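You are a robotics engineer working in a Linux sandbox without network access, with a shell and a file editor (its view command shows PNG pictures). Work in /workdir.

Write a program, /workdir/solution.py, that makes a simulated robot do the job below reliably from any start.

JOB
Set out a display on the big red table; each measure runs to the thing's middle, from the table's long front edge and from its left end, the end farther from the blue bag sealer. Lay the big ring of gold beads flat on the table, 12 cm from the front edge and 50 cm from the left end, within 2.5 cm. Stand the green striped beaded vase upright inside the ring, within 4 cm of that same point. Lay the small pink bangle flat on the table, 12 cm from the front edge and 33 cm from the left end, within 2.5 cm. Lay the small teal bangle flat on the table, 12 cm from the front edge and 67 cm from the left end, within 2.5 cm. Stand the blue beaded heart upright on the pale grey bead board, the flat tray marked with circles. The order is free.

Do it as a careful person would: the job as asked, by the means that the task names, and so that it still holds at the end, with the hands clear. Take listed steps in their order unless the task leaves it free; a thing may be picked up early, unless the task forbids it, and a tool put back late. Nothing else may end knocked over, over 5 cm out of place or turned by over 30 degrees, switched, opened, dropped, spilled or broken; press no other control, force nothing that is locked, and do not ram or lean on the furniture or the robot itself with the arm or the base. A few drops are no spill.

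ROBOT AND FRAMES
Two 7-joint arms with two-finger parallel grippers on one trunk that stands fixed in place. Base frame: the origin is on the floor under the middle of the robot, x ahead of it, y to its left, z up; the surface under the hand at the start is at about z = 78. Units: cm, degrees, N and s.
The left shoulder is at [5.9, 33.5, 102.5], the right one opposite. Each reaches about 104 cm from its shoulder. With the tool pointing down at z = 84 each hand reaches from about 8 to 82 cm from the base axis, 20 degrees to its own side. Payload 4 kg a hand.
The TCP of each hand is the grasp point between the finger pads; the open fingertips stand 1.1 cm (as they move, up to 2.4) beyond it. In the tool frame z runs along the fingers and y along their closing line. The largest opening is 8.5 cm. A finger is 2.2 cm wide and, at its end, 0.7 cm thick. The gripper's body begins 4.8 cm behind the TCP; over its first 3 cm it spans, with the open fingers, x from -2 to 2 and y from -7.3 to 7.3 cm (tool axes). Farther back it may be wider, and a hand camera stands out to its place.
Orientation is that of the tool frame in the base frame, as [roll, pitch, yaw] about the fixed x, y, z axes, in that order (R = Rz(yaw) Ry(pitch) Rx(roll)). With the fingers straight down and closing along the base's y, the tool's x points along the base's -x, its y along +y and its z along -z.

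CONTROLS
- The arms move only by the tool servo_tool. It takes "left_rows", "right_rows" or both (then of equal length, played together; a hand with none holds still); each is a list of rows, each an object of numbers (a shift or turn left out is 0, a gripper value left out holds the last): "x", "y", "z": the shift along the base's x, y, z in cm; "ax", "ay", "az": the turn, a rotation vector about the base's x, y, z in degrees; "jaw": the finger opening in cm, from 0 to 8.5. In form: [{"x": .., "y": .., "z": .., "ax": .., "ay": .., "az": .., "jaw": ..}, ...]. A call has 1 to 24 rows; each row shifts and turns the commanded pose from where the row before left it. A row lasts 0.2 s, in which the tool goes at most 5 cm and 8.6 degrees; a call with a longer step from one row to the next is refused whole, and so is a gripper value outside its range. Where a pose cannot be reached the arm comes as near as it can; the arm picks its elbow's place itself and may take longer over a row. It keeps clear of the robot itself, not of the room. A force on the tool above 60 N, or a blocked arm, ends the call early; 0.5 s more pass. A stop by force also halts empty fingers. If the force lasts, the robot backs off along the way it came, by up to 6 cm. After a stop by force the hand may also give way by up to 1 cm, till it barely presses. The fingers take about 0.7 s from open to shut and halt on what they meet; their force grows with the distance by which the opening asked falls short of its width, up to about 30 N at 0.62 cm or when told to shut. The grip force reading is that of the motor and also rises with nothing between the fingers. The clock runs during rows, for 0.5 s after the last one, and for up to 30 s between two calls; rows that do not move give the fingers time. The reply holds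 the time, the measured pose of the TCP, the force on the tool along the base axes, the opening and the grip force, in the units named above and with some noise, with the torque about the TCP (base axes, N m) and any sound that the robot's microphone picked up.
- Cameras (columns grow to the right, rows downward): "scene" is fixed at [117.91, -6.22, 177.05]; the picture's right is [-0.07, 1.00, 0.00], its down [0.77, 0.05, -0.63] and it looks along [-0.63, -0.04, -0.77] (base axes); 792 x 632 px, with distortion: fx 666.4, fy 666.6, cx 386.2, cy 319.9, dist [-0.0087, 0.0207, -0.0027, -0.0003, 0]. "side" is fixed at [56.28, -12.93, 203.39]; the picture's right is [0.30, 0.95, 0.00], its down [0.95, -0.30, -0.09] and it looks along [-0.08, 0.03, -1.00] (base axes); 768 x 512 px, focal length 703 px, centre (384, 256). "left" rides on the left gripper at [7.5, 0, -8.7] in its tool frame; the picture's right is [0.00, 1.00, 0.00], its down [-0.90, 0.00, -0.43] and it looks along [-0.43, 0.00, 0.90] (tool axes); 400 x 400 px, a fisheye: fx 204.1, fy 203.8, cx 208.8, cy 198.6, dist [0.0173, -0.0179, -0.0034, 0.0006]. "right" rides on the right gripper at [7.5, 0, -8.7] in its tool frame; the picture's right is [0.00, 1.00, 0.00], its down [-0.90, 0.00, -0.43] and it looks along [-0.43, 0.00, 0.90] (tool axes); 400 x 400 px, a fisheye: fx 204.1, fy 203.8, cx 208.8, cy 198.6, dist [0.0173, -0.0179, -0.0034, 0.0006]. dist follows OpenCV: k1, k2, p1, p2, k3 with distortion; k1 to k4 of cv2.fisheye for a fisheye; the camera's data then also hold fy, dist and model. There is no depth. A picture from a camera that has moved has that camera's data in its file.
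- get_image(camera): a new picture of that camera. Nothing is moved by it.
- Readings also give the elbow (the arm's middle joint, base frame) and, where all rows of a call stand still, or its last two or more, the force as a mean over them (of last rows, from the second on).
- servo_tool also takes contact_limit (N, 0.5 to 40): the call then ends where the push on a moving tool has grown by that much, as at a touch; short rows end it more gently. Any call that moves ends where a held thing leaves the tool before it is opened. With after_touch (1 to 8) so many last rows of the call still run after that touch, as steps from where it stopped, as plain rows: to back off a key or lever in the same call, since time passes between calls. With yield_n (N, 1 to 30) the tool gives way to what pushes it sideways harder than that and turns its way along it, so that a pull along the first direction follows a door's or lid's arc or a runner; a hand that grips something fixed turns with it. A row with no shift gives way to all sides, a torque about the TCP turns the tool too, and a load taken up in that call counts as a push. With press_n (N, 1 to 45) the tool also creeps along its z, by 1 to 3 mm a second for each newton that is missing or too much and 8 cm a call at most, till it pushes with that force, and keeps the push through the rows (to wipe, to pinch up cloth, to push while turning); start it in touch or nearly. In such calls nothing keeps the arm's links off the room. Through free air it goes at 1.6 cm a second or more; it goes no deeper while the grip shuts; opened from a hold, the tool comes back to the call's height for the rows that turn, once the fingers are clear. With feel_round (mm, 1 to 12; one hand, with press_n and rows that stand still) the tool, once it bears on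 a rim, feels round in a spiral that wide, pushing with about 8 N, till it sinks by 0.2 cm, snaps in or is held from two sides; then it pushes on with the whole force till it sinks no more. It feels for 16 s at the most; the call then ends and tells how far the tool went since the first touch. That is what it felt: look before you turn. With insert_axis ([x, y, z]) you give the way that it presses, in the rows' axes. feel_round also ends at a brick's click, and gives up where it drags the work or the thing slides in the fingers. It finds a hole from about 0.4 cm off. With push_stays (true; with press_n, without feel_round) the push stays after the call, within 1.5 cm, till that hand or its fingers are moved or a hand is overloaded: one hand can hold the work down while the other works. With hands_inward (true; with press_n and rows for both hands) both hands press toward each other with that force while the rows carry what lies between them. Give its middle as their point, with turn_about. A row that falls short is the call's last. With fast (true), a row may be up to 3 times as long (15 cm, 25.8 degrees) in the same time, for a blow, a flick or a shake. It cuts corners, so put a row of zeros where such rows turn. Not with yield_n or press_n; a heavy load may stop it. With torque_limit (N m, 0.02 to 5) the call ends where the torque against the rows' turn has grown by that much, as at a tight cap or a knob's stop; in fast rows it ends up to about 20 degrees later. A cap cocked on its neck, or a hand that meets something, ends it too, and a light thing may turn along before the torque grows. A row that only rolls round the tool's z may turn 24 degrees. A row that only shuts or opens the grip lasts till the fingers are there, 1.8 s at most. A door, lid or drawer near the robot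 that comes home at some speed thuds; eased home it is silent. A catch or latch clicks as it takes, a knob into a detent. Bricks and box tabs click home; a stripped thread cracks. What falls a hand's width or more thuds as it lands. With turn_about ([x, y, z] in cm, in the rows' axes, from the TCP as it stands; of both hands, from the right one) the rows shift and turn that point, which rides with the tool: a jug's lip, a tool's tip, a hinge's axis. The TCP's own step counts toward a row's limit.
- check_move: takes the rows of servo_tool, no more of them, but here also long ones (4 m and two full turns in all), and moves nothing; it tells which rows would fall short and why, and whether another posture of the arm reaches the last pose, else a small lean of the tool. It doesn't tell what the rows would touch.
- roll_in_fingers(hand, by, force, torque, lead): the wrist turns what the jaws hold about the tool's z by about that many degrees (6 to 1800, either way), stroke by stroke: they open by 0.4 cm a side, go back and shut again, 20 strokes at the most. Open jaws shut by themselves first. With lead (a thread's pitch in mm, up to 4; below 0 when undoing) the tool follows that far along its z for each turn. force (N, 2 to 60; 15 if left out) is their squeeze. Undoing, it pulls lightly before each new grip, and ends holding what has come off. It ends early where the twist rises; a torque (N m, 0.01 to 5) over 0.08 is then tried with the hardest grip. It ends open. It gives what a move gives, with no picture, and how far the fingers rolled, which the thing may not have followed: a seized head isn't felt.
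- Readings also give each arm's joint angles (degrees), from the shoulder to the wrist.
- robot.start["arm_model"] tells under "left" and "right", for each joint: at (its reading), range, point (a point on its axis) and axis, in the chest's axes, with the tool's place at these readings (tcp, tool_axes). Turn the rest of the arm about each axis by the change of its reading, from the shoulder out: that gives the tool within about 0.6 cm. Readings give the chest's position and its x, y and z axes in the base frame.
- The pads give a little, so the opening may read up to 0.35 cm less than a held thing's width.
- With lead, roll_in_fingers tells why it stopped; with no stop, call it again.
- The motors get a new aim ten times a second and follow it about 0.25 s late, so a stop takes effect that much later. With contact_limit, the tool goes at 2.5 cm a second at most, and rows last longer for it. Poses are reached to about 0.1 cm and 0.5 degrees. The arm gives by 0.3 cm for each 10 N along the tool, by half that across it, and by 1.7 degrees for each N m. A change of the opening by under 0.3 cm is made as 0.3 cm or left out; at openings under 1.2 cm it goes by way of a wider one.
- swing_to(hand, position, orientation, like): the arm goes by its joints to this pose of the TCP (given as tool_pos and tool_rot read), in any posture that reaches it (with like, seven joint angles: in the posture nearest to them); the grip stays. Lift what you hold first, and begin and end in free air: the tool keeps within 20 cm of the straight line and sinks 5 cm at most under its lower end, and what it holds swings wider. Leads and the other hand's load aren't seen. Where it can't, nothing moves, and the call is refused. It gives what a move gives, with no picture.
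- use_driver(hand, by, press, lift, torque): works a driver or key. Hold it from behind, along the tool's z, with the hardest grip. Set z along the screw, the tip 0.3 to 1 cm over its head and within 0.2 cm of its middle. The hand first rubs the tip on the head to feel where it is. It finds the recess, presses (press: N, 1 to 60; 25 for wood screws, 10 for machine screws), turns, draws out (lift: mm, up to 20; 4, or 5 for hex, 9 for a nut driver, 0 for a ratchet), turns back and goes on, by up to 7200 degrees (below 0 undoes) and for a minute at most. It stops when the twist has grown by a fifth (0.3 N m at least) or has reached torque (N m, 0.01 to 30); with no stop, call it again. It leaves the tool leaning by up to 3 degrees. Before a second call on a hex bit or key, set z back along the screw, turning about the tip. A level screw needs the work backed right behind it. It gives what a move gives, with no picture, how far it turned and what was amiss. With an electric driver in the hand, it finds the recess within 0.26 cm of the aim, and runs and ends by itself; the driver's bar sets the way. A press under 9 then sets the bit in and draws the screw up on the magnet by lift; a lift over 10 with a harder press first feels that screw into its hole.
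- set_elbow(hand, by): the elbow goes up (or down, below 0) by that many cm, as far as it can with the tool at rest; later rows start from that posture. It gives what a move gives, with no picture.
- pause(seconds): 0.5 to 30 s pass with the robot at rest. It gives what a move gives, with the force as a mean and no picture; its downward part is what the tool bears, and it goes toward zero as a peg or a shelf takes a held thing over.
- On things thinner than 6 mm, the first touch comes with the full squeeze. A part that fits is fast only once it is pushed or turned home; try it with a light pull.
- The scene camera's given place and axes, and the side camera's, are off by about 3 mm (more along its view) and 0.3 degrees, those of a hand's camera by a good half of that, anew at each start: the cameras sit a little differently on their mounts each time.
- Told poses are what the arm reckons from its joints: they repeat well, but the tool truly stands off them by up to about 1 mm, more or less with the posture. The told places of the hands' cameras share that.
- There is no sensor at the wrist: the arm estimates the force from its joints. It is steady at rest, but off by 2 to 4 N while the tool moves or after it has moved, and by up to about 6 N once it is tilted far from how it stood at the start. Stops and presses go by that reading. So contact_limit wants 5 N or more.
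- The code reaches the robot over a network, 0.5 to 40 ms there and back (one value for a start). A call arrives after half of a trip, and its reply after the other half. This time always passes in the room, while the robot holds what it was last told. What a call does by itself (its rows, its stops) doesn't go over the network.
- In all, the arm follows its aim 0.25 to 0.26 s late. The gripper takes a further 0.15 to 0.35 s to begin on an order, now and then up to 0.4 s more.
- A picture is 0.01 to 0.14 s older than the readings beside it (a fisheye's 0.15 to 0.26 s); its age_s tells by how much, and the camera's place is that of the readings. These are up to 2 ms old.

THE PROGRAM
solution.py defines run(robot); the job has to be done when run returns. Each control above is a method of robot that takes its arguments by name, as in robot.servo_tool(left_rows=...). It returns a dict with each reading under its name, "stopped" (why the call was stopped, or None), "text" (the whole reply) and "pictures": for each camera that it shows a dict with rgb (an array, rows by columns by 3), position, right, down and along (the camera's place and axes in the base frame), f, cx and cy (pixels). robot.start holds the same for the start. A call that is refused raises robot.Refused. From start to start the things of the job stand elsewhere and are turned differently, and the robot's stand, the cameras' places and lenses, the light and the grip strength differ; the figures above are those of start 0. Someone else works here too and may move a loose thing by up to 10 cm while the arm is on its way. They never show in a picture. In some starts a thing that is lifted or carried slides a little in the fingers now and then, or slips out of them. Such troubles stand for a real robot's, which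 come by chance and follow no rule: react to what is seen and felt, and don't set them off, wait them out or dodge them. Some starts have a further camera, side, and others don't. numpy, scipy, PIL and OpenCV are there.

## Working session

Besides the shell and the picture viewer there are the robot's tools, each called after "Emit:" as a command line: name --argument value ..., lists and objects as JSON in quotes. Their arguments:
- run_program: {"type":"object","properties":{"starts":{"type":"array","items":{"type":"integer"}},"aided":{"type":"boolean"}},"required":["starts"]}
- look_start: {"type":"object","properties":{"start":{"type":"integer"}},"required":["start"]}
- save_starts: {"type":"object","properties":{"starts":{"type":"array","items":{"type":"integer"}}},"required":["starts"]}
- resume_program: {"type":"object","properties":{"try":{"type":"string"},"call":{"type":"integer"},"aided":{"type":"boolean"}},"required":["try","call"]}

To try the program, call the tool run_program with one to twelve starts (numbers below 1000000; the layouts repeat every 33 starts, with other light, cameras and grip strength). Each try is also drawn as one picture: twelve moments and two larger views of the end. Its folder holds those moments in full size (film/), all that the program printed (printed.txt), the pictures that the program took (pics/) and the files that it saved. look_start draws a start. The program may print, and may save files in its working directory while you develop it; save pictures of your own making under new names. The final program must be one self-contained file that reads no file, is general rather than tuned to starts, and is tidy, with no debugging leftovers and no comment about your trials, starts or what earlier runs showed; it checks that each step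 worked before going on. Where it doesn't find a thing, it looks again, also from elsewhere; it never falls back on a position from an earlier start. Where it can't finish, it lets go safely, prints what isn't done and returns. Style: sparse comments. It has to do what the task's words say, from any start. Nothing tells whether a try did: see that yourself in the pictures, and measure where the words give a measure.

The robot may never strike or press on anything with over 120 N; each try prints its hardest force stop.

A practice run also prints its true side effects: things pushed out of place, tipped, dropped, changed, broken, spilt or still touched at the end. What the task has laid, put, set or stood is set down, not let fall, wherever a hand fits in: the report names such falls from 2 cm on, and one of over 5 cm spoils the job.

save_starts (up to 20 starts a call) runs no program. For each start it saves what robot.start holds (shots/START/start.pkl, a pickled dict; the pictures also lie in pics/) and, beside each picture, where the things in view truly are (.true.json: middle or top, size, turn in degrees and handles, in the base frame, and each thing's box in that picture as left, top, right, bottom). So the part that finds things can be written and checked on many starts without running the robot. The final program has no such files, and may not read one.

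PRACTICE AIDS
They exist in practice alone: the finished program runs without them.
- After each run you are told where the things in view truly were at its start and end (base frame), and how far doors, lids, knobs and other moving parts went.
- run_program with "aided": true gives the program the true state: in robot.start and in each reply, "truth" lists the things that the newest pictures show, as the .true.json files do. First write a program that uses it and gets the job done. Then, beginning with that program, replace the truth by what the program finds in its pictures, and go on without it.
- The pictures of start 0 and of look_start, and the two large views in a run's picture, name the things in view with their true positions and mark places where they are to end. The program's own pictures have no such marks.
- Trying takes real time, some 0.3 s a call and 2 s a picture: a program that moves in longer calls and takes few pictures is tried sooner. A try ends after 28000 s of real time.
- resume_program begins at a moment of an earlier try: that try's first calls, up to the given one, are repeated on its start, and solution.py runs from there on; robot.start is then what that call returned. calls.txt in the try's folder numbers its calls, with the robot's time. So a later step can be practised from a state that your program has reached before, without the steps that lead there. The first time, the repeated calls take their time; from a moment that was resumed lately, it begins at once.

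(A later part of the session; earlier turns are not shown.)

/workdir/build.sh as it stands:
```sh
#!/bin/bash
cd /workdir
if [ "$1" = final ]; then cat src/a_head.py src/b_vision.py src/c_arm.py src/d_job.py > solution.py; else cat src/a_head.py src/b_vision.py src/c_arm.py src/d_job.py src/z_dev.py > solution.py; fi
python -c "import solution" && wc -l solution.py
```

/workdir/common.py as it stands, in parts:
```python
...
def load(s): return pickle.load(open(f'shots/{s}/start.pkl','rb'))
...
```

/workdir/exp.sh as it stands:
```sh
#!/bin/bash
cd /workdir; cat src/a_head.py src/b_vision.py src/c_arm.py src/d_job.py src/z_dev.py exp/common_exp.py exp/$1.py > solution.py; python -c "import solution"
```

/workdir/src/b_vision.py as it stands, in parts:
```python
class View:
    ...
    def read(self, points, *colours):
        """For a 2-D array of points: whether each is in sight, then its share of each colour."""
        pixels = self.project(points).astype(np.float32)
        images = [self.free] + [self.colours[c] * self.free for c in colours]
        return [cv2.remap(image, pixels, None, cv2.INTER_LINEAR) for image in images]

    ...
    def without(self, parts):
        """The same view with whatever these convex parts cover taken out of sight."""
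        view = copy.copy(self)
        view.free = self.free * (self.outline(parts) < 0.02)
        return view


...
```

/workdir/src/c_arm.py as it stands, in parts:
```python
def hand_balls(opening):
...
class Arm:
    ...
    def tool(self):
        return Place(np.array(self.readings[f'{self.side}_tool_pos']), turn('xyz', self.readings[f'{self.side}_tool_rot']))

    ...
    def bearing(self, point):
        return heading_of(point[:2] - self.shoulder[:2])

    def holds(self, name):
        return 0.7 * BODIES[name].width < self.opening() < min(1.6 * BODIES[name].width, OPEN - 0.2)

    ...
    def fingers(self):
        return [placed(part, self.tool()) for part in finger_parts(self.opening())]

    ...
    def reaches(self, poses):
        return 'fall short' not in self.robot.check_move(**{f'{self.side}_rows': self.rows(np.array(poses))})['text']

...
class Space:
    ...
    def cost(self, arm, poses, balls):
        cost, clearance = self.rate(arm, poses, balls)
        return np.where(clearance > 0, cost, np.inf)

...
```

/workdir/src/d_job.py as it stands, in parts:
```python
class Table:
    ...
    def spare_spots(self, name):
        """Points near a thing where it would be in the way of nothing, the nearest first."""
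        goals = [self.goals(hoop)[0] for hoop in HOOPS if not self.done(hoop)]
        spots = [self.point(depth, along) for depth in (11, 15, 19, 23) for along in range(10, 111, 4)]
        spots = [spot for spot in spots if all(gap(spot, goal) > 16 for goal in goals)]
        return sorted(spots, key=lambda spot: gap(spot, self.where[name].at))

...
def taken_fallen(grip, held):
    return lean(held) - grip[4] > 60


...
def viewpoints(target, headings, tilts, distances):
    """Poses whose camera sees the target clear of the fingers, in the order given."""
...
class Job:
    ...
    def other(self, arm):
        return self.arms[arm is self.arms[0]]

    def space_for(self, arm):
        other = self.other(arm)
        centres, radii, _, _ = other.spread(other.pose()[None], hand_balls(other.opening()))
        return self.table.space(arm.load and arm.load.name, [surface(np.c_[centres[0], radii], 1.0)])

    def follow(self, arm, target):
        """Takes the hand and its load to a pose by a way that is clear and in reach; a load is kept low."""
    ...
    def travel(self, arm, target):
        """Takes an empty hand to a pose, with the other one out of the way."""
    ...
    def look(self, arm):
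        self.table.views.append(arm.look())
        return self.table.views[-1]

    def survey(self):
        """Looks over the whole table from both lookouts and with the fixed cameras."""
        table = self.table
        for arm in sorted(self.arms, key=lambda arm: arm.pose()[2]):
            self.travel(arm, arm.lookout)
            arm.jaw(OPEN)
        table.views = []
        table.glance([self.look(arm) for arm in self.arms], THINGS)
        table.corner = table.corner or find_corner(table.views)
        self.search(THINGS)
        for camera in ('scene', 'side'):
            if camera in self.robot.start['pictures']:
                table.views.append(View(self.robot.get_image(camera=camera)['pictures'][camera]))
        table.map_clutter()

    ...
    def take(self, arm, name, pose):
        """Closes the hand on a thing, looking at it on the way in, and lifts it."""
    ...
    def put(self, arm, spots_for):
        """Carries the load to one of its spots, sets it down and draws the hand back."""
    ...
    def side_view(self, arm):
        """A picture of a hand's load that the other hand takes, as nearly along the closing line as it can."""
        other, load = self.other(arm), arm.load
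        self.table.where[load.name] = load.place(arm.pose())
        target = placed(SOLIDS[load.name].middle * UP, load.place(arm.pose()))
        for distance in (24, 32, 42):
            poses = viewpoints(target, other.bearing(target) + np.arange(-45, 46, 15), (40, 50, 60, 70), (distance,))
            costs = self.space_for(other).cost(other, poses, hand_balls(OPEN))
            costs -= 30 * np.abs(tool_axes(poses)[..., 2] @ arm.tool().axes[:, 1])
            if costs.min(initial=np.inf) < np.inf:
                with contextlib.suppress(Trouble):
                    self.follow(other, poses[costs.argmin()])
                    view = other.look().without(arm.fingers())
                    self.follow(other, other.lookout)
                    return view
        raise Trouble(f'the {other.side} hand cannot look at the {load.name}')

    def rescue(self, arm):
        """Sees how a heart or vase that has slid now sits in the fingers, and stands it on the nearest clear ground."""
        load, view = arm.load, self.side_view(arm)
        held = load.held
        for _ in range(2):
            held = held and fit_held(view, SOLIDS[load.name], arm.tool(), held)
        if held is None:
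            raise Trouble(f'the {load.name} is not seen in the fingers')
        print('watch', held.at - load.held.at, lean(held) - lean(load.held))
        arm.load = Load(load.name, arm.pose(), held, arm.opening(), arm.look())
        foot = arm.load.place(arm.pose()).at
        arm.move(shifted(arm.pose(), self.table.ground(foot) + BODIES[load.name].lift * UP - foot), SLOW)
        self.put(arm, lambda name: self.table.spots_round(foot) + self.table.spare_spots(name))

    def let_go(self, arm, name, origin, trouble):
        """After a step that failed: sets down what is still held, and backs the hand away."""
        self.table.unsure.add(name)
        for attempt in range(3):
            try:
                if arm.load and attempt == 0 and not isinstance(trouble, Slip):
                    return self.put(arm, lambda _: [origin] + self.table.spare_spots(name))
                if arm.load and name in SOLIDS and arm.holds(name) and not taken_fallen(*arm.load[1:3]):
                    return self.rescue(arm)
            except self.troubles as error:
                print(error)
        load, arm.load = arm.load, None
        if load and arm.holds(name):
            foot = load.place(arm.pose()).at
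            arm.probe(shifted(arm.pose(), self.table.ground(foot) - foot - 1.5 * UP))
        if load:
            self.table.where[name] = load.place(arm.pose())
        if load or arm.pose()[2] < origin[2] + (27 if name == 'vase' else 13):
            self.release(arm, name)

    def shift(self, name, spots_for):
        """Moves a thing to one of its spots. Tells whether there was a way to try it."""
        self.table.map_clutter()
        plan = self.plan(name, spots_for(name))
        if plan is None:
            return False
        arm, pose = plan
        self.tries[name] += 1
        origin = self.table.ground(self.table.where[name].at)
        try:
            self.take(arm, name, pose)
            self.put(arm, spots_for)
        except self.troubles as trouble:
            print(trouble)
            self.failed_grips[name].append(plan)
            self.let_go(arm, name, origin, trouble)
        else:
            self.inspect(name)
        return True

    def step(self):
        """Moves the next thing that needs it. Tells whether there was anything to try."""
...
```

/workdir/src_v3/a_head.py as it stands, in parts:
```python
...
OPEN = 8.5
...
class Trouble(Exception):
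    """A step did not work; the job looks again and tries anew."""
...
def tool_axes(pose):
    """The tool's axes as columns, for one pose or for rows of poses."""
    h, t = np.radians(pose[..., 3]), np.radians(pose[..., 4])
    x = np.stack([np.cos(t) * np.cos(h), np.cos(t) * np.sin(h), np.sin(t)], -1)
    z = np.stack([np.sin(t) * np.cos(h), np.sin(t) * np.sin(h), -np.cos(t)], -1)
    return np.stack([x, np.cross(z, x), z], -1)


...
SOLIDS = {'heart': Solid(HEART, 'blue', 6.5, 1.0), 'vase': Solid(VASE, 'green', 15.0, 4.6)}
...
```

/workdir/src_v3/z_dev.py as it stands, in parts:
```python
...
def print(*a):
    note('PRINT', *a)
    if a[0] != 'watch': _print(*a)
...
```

```bash
cd /workdir && for r in 026_start53 027_start75 028_start68; do echo == $r; cut -c1-330 runs/$r/out.txt | head -8; done; grep watch runs/025*/out.txt
```

```text
== 026_start53
1 check right hand would fall short: row 1 (row 1: the arm would meet the other arm; short by 6.2 cm and 5.0 degrees; no clear posture reaches the last pose from here; it does with the tool turned by [5.0, 1.0, 14.0] degrees about the base axes)
2 check right hand would fall short: row 1 (row 1: the arm would meet the other arm; short by 5.8 cm and 5.0 degrees; no clear posture reaches the last pose from here; it does with the tool turned by [5.0, 1.0, 14.0] degrees about the base axes)
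3 check right hand would fall short: row 1 (row 1: the arm would meet the other arm; short by 7.8 cm and 6.0 degrees; no clear posture reaches the last pose from here)
PRINT the right hand cannot look at the heart
4 check right hand would fall short: row 1 (row 1: the arm would meet the other arm; short by 6.2 cm and 5.0 degrees; no clear posture reaches the last pose from here; it does with the tool turned by [5.0, 1.0, 14.0] degrees about the base axes)
5 check right hand would fall short: row 1 (row 1: the arm would meet the other arm; short by 5.8 cm and 5.0 degrees; no clear posture reaches the last pose from here; it does with the tool turned by [5.0, 1.0, 14.0] degrees about the base axes)
6 check right hand would fall short: row 1 (row 1: the arm would meet the other arm; short by 7.8 cm and 6.0 degrees; no clear posture reaches the last pose from here)
PRINT the right hand cannot look at the heart
== 027_start75
1 check right hand would fall short: row 1 (row 1: the arm would meet the other arm; short by 9.9 cm and 8.0 degrees; no clear posture reaches the last pose from here)
2 check right hand would fall short: row 1 (row 1: the arm would meet the robot's body; short by 28.4 cm and 24.0 degrees; no clear posture reaches the last pose from here)
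3 check right hand would fall short: row 1 (row 1: the arm would meet the robot's body; short by 33.8 cm and 28.0 degrees; no clear posture reaches the last pose from here; it does with the tool turned by [5.0, 2.0, 14.0] degrees about the base axes)
4 check right hand would fall short: row 1, 2 (row 1: the arm would meet the robot's body; short by 33.1 cm and 28.0 degrees; no clear posture reaches the last pose from here; it does with the tool turned by [5.0, 2.0, 14.0] degrees about the base axes)
5 check right hand would fall short: row 2, 3 (row 2: the arm would meet the robot's body; short by 32.4 cm and 28.0 degrees; no clear posture reaches the last pose from here; it does with the tool turned by [5.0, 2.0, 14.0] degrees about the base axes)
6 check right hand would fall short: row 2, 3 (row 2: the arm would meet the robot's body; short by 34.4 cm and 30.0 degrees; no clear posture reaches the last pose from here; it does with the tool turned by [5.0, 2.0, 14.0] degrees about the base axes)
PRINT the right hand cannot look at the heart
7 check right hand would fall short: row 1 (row 1: the arm would meet the other arm; short by 9.9 cm and 8.0 degrees; no clear posture reaches the last pose from here)
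== 028_start68
2 servo r t=184 [ 56.92 -24.46  91.03  53.9   69.8 ] o 8.53 F [-1.1, -0.2, 1.5] q [-12, 46, 17, 122, -99, 79, 164] let_go>follow 
3 pic 0 right let_go
5 servo r t=189 [ 46.   -30.06 119.01  -0.02  10.2 ] o 8.53 F [0.1, 0.2, 0.4] q [17, 5, 14, 76, 0, 89, -3] let_go>follow 
PRINT watch [-0.9   0.    0.47] 6.021890607306684
6 pic 1 left let_go
7 servo l t=191 [ 71.02  -4.72  89.69 -30.04  22.5 ] o 5.08 F [-1.5, 0.2, -1.2] q [21, 55, -24, 55, 25, 52, -13] let_go 
9 servo l t=193 [ 70.24  -4.29  89.63 -30.51  27.8 ] o 5.08 F [2.4, 1.8, -0.7] q [20, 51, -22, 66, 28, 40, -17] let_go>put>follow 
10 pic 2 left let_go>put>watch
PRINT watch [-2.77 -0.    0.21] 26.147237363477334
14 pic 2 left let_go>put>watch
15 pic 3 right let_go>put>watch
```

```bash
cd /workdir && python3 - <<'EOF'
def sub(f, a, b):
    s=open(f).read(); assert s.count(a)==1,(f,a,s.count(a)); open(f,'w').write(s.replace(a,b))
D='src/d_job.py'
s=open(D).read()
i,j=s.index('        for distance in (24, 32, 42):'),s.index('    def rescue(')
s=s[:i]+'''        poses = viewpoints(target, other.bearing(target) + np.arange(-45, 46, 15), (40, 55, 70), (24, 32, 42))
        costs = self.space_for(other).cost(other, poses, hand_balls(OPEN))
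        costs += 0.4 * np.linalg.norm(poses[:, :3] - target, axis=1)
        costs -= 30 * np.abs(tool_axes(poses)[..., 2] @ arm.tool().axes[:, 1])
        for i in np.argsort(costs):
            if costs[i] < np.inf and other.reaches([poses[i]]):
                self.follow(other, poses[i])
                view = other.look().without(arm.fingers())
                self.follow(other, other.lookout)
                return view
        raise Trouble(f'the {other.side} hand cannot look at the {load.name}')

'''+s[j:]
i,j=s.index('        for attempt in range(3):'),s.index('        load, arm.load = arm.load, None')
s=s[:i]+'''        if arm.load and not isinstance(trouble, Slip):
            trouble = self.attempt(self.put, arm, lambda _: [origin] + self.table.spare_spots(name))
        for _ in range(3):
            if isinstance(trouble, Slip) and name in SOLIDS and arm.holds(name) and not taken_fallen(*arm.load[1:3]):
                trouble = self.attempt(self.rescue, arm)
        if trouble is None:
            return
'''+s[j:]
open(D,'w').write(s)
sub(D,'''    def space_for(self, arm):''','''    def attempt(self, step, *arguments):
        """Runs a step. If it fails, tells of the trouble and gives it."""
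        try:
            step(*arguments)
        except self.troubles as trouble:
            print(trouble)
            return trouble
        return None

    def space_for(self, arm):''')
sub(D,'''        try:
            self.take(arm, name, pose)
            self.put(arm, spots_for)
        except self.troubles as trouble:
            print(trouble)
            self.failed_grips''','''        trouble = self.attempt(self.take, arm, name, pose) or self.attempt(self.put, arm, spots_for)
        if trouble:
            self.failed_grips''')
sub(D,'''            try:
                self.travel(arm, arm.lookout)
            except self.troubles as trouble:
                print(trouble)
''','''            self.attempt(self.travel, arm, arm.lookout)
''')
EOF
./exp.sh e6
```

```text
(no output)
```

Emit:
resume_program --try "runs/013_start53" --call 124 --aided true

```text
start 53: the program ran to its end; ended at 238 s after 33 calls; force stops 0; side effects: none; picture: runs/029_start53/film.png
truly, at the start (base frame, cm): bead ring middle [62.0, -14.8, 79.0], turned -165.0 degrees; threading table front edge top [52.5, -9.0, 78.0], turned -90.0 degrees; striped beaded vase middle [55.4, -56.5, 93.4], turned 43.0 degrees; bead bangle middle [80.0, 2.1, 79.1], turned -90.0 degrees; bead bangle middle [80.5, -7.9, 79.1], turned -90.0 degrees; beaded heart middle [58.0, 35.3, 83.4], turned -77.0 degrees; bead board top [80.0, -2.9, 78.5], turned -90.0 degrees; beaded duck middle [72.9, 23.6, 81.7], turned -110.0 degrees; jar lid middle [77.0, -26.4, 87.4], turned -90.0 degrees; thread spool middle [77.0, 16.1, 80.2], turned -90.0 degrees
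truly, at the end (base frame, cm): bead ring middle [52.2, 6.1, 79.0], turned -139.0 degrees; threading table front edge top [52.5, -9.0, 78.0], turned -90.0 degrees; striped beaded vase middle [55.4, -56.5, 93.4], turned 43.0 degrees; bead bangle middle [51.9, 23.1, 78.6], turned -14.0 degrees; bead bangle middle [52.0, -10.8, 78.6], turned -118.0 degrees; beaded heart middle [58.2, 35.7, 83.4], turned 13.0 degrees; bead board top [80.0, -2.9, 78.5], turned -90.0 degrees; bead cup middle [77.0, 32.1, 81.8], turned -90.0 degrees; beaded duck middle [72.9, 23.6, 81.7], turned -110.0 degrees; bead cup middle [79.0, 41.1, 81.8], turned -90.0 degrees; bead cup middle [80.0, 50.1, 81.8], turned -90.0 degrees; thread spool middle [77.0, 16.1, 80.2], turned -90.0 degrees; beading needle middle [87.0, 20.6, 78.9], turned -90.0 degrees; counting scale tare button middle [92.0, 38.5, 81.4], slid to -0.0 (shut 0.0, open 0.2); bead spinner power switch middle [95.9, 25.5, 82.6], turned to -28.0 degrees (shut -28.0, open 28.0); jar lid middle [77.0, -26.4, 87.4], turned -90.0 degrees
truly, parts that move: counting scale tare button slides from 0 (shut) to 2 (open) mm: -0 at the start, -0 to -0 on the way, -0 at the end; bead spinner power switch turns from -28 (shut) to 28 (open) degrees: -28 at the start, -28 to -28 on the way, -28 at the end
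restored /workdir/runs/013_start53/calls.pkl 67 0.54
the heart slipped
{'centre': [58.2, 35.7, 83.4], 'yaw': 13.0, 'tilt': 0}
```

Emit:
resume_program --try "runs/015_start75" --call 117 --aided true

```text
start 75: the program ran to its end; ended at 203 s after 27 calls; force stops 0; side effects: none; picture: runs/030_start75/film.png
truly, at the start (base frame, cm): bead ring middle [49.1, -9.8, 79.0], turned -162.0 degrees; threading table front edge top [47.5, -4.0, 78.0], turned -90.0 degrees; striped beaded vase middle [46.5, -54.5, 93.4], turned 72.0 degrees; bead bangle middle [78.5, 5.0, 79.1], turned -90.0 degrees; bead bangle middle [79.0, -5.0, 79.1], turned -90.0 degrees; beaded heart middle [40.2, 42.9, 83.4], turned 101.0 degrees; bead board top [78.5, 0.0, 78.5], turned -90.0 degrees; beaded duck middle [71.4, 26.5, 81.7], turned -110.0 degrees; thread spool middle [75.5, 19.0, 80.2], turned -90.0 degrees
truly, at the end (base frame, cm): bead ring middle [47.2, 11.2, 79.0], turned -148.0 degrees; threading table front edge top [47.5, -4.0, 78.0], turned -90.0 degrees; striped beaded vase middle [46.5, -54.5, 93.4], turned 72.0 degrees; bead bangle middle [47.2, 28.0, 78.6], turned -31.0 degrees; bead bangle middle [47.1, -5.8, 78.6], turned -85.0 degrees; beaded heart middle [46.0, 43.8, 83.4], turned 166.0 degrees; bead board top [78.5, 0.0, 78.5], turned -90.0 degrees; bead cup middle [75.5, 35.0, 81.8], turned -90.0 degrees; beaded duck middle [71.4, 26.5, 81.7], turned -110.0 degrees; bead cup middle [77.5, 44.0, 81.8], turned -90.0 degrees; bead cup middle [78.5, 53.0, 81.8], turned -90.0 degrees; thread spool middle [75.5, 19.0, 80.2], turned -90.0 degrees; bag sealer time dial middle [67.1, -33.5, 83.2], turned to 0.0 degrees (shut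 0.0, open 180.0); jar lid middle [75.5, -23.5, 87.4], turned -90.0 degrees
truly, parts that move: bag sealer time dial turns from 0 (shut) to 180 (open) degrees: 0 at the start, 0 to 0 on the way, 0 at the end; counting scale tare button slides from 0 (shut) to 2 (open) mm: -0 at the start, -0 to -0 on the way, -0 at the end
restored /workdir/runs/015_start75/calls.pkl 62 0.07
{'centre': [46.0, 43.8, 83.4], 'yaw': 166.0, 'tilt': 0}
```

Emit:
resume_program --try "runs/015_start74" --call 226 --aided true

```text
start 74: the program ran to its end; ended at 379 s after 19 calls; force stops 0; side effects: none; picture: runs/031_start74/film.png
truly, at the start (base frame, cm): bead ring middle [49.2, -11.6, 79.0], turned -179.0 degrees; threading table front edge top [52.5, -14.0, 78.0], turned -90.0 degrees; striped beaded vase middle [51.5, -61.6, 93.4], turned 136.0 degrees; bead bangle middle [73.9, -5.0, 79.1], turned -90.0 degrees; bead bangle middle [74.4, -15.0, 79.1], turned -90.0 degrees; beaded heart middle [52.9, 38.6, 83.4], turned -44.0 degrees; bead board top [73.9, -10.0, 78.5], turned -90.0 degrees; beaded duck middle [66.8, 16.5, 81.7], turned -110.0 degrees; jar lid middle [70.9, -33.5, 87.4], turned -90.0 degrees; thread spool middle [70.9, 9.0, 80.2], turned -90.0 degrees; bead cup middle [70.9, 25.0, 81.8], turned -90.0 degrees; screw-top jar middle [70.9, -33.5, 82.9], turned -90.0 degrees
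truly, at the end (base frame, cm): bead ring middle [52.3, 1.7, 79.0], turned -168.0 degrees; threading table front edge top [52.5, -14.0, 78.0], turned -90.0 degrees; striped beaded vase middle [56.2, -30.2, 93.4], turned 177.0 degrees; bead bangle middle [52.0, 18.2, 78.6], turned -96.0 degrees; bead bangle middle [52.0, -15.5, 78.6], turned -126.0 degrees; beaded heart middle [73.4, -10.1, 83.9], turned -35.0 degrees; bead board top [73.9, -10.0, 78.5], turned -90.0 degrees; jar lid middle [70.9, -33.5, 87.4], turned -90.0 degrees; bag sealer time dial middle [72.1, -43.5, 83.2], turned to 0.0 degrees (shut 0.0, open 180.0); screw-top jar middle [70.9, -33.5, 82.9], turned -90.0 degrees; beaded pen pot middle [75.9, -27.0, 82.3], turned -90.0 degrees; bag sealer power switch middle [71.3, -65.5, 83.6], turned to -28.0 degrees (shut -28.0, open 28.0); bag sealer plug middle [72.0, -74.8, 86.5], turned 180.0 degrees; bag sealer arm middle [89.5, -52.3, 87.7], turned to -13.0 degrees (shut -13.0, open 0.0)
truly, parts that move: bag sealer power switch turns from -28 (shut) to 28 (open) degrees: -28 at the start, -28 to -28 on the way, -28 at the end; bag sealer time dial turns from 0 (shut) to 180 (open) degrees: 0 at the start, 0 to 0 on the way, 0 at the end; bead gauge power switch turns from -28 (shut) to 28 (open) degrees: -28 at the start, -28 to -28 on the way, -28 at the end; counting scale tare button slides from 0 (shut) to 2 (open) mm: -0 at the start, -0 to -0 on the way, -0 at the end; bead spinner power switch turns from -28 (shut) to 28 (open) degrees: -28 at the start, -28 to -28 on the way, -28 at the end; bag sealer arm turns from -13 (shut) to 0 (open) degrees: -13 at the start, -13 to -13 on the way, -13 at the end
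restored /workdir/runs/015_start74/calls.pkl 127 5.74
{'centre': [56.2, -30.2, 93.4], 'yaw': 177.0, 'tilt': 0}
```

```bash
cd /workdir && for r in 029_start53 030_start75 031_start74; do echo == $r; grep -v "check\|pic\|find" runs/$r/out.txt | sed 's/ F .*\] / /' | cut -c1-140; python3 events.py runs/$r | cut -c1-170; done
```

```text
== 029_start53
4 servo r t=192 [ 40.73  -2.01 105.07  11.52  40.2 ] o 8.49 let_go>follow 
5 servo r t=196 [35.68 25.85 90.99 22.69 69.9 ] o 8.49 let_go>follow 
8 servo r t=199 [ 40.83  -2.08 105.04  11.29  40.  ] o 8.49 let_go>follow 
9 servo r t=203 [ 45.96 -29.96 118.98   0.15  10.  ] o 8.49 let_go>follow 
PRINT watch [-0.51 -0.   -0.55] 3.4392620367898843
11 servo l t=204 [ 57.93  35.54  88.08 -76.99  33.9 ] o 5.36 let_go 
13 servo l t=210 [ 57.94  35.73  88.22 -36.95  35.7 ] o 4.71 let_go>put>follow 
PRINT the heart slipped
16 servo r t=215 [44.45 17.67 96.72 53.06 55.  ] o 8.49 let_go>follow 
19 servo r t=220 [ 45.93 -29.96 119.08   0.2   10.2 ] o 8.49 let_go>follow 
PRINT watch [-1.15 -0.    2.06] 1.687991620933687
21 servo l t=222 [ 57.91  35.75  90.37 -37.    35.6 ] o 4.71 let_go 
23 servo l t=226 [ 57.64  35.65  90.45 -11.58  37.2 ] o 4.71 let_go>put>follow 
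24 servo l t=229 [57.35 35.58 90.42 14.26 39.2 ] o 4.71 let_go>put>follow 
28 servo l t=231 [57.36 35.57 90.4  14.76 39.1 ] o 4.71 let_go>put>follow 
29 servo l t=233 [57.48 35.61 88.2  14.57 39.3 ] o 4.71 let_go>put stopped in row 7 (left hand): the force on the tool changed by as much
30 servo l t=235 [57.44 35.49 88.21 14.56 39.  ] o 5.41 let_go>put>release 
31 servo l t=236 [57.34 35.54 88.23 14.57 38.7 ] o 8.51 let_go>put>release 
32 servo l t=238 [57.39 35.51 95.29 14.53 39.1 ] o 8.51 let_go>put>release 
== runs/029_start53
5 209.6 let_go>put>follow l beaded heart [58.  35.3 85.7] -> [58.5 35.3 83.4] yaw -77.0 -39.0 tilt 0 0 tcp [57.9 35.5 88.1] [57.9 35.7 88.2] o 4.71 rel [-1.1 -0.   2.2]
10 229.0 let_go>put>follow l beaded heart [58.5 35.6 85.7] -> [58.3 35.9 85.7] yaw -14.0 12.0 tilt 2 4 tcp [57.6 35.6 90.5] [57.4 35.6 90.4] o 4.71 rel [-0.  0. -0.]
12 233.2 let_go>put l beaded heart [58.3 35.9 85.7] -> [58.3 35.9 83.5] yaw 13.0 12.0 tilt 4 1 tcp [57.4 35.6 90.4] [57.5 35.6 88.2] o 4.71 rel [-0.1 -0.  -0.1]
== 030_start75
8 servo r t=173 [ 34.01  -0.07 107.73  17.75  32.6 ] o 8.52 let_go>follow 
9 servo r t=177 [22.05 29.69 96.69 35.7  54.9 ] o 8.52 let_go>follow 
12 servo r t=180 [ 34.01  -0.11 107.79  18.16  32.6 ] o 8.52 let_go>follow 
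13 servo r t=184 [ 46.   -30.08 118.99   0.07   9.9 ] o 8.52 let_go>follow 
PRINT watch [-1.89 -0.    1.04] 6.670265876125388
15 servo l t=186 [ 40.25  43.08  89.97 -79.11  18.  ] o 4.92 let_go 
17 servo l t=190 [ 43.3   43.71  89.92 -43.97  21.  ] o 4.92 let_go>put>follow 
18 servo l t=194 [46.11 44.39 90.09 -9.12 24.7 ] o 4.92 let_go>put>follow 
22 servo l t=196 [46.23 44.3  90.07 -8.62 24.7 ] o 4.92 let_go>put>follow 
23 servo l t=198 [46.29 44.36 87.91 -8.67 24.8 ] o 4.92 let_go>put stopped in row 7 (left hand): the force on the tool changed by as much
24 servo l t=200 [46.29 44.35 87.91 -8.67 24.8 ] o 5.64 let_go>put>release 
25 servo l t=201 [46.29 44.35 87.91 -8.67 24.8 ] o 8.52 let_go>put>release 
26 servo l t=203 [46.24 44.37 94.9  -8.62 24.7 ] o 8.52 let_go>put>release 
== runs/030_start75
5 190.3 let_go>put>follow l beaded heart [40.  43.7 85.7] -> [42.9 43.9 85.6] yaw 95.0 130.0 tilt 7 5 tcp [40.2 43.1 90. ] [43.3 43.7 89.9] o 4.92 rel [ 0. -0.  0.]
9 199.7 let_go>put>release l beaded heart [46.1 44.2 83.5] -> [46.  43.9 83.5] yaw 165.0 166.0 tilt 4 1 tcp [46.3 44.4 87.9] [46.3 44.4 87.9] o 5.64 rel [-0.1  0.3 -0. ]
== 031_start74
3 servo l t=360 [ 36.83 -15.7  101.2  -36.94  69.7 ] o 8.51 let_go>follow 
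6 servo l t=365 [ 45.99  29.95 119.09  -0.15  10.3 ] o 8.51 let_go>follow 
PRINT watch [ 0.41 -0.   -0.19] -0.062487067631863624
8 servo r t=368 [ 56.25 -30.32 106.8   52.8   90.  ] o 6.83 let_go 
10 servo r t=369 [ 56.24 -30.16 106.75  58.7   90.  ] o 6.83 let_go>put>follow 
PRINT watch [-0.07 -0.   -0.2 ] 0.4207174321604441
14 servo r t=371 [ 56.27 -30.19 106.85  58.6   90.27] o 6.83 let_go>put>follow 
15 servo r t=373 [ 56.23 -30.22 103.72  58.6   90.69] o 6.83 let_go>put stopped in row 8 (right hand): the force on the tool changed by as m
16 servo r t=375 [ 56.23 -30.22 103.73  58.6   90.69] o 7.59 let_go>put>release 
17 servo r t=376 [ 56.23 -30.22 103.73  58.6   90.69] o 8.51 let_go>put>release 
18 servo r t=379 [ 49.45 -41.25 103.73  58.7   90.69] o 8.51 let_go>put>release 
== runs/031_start74
```

```bash
cd /workdir && ./build.sh
```

```text
1243 solution.py
```

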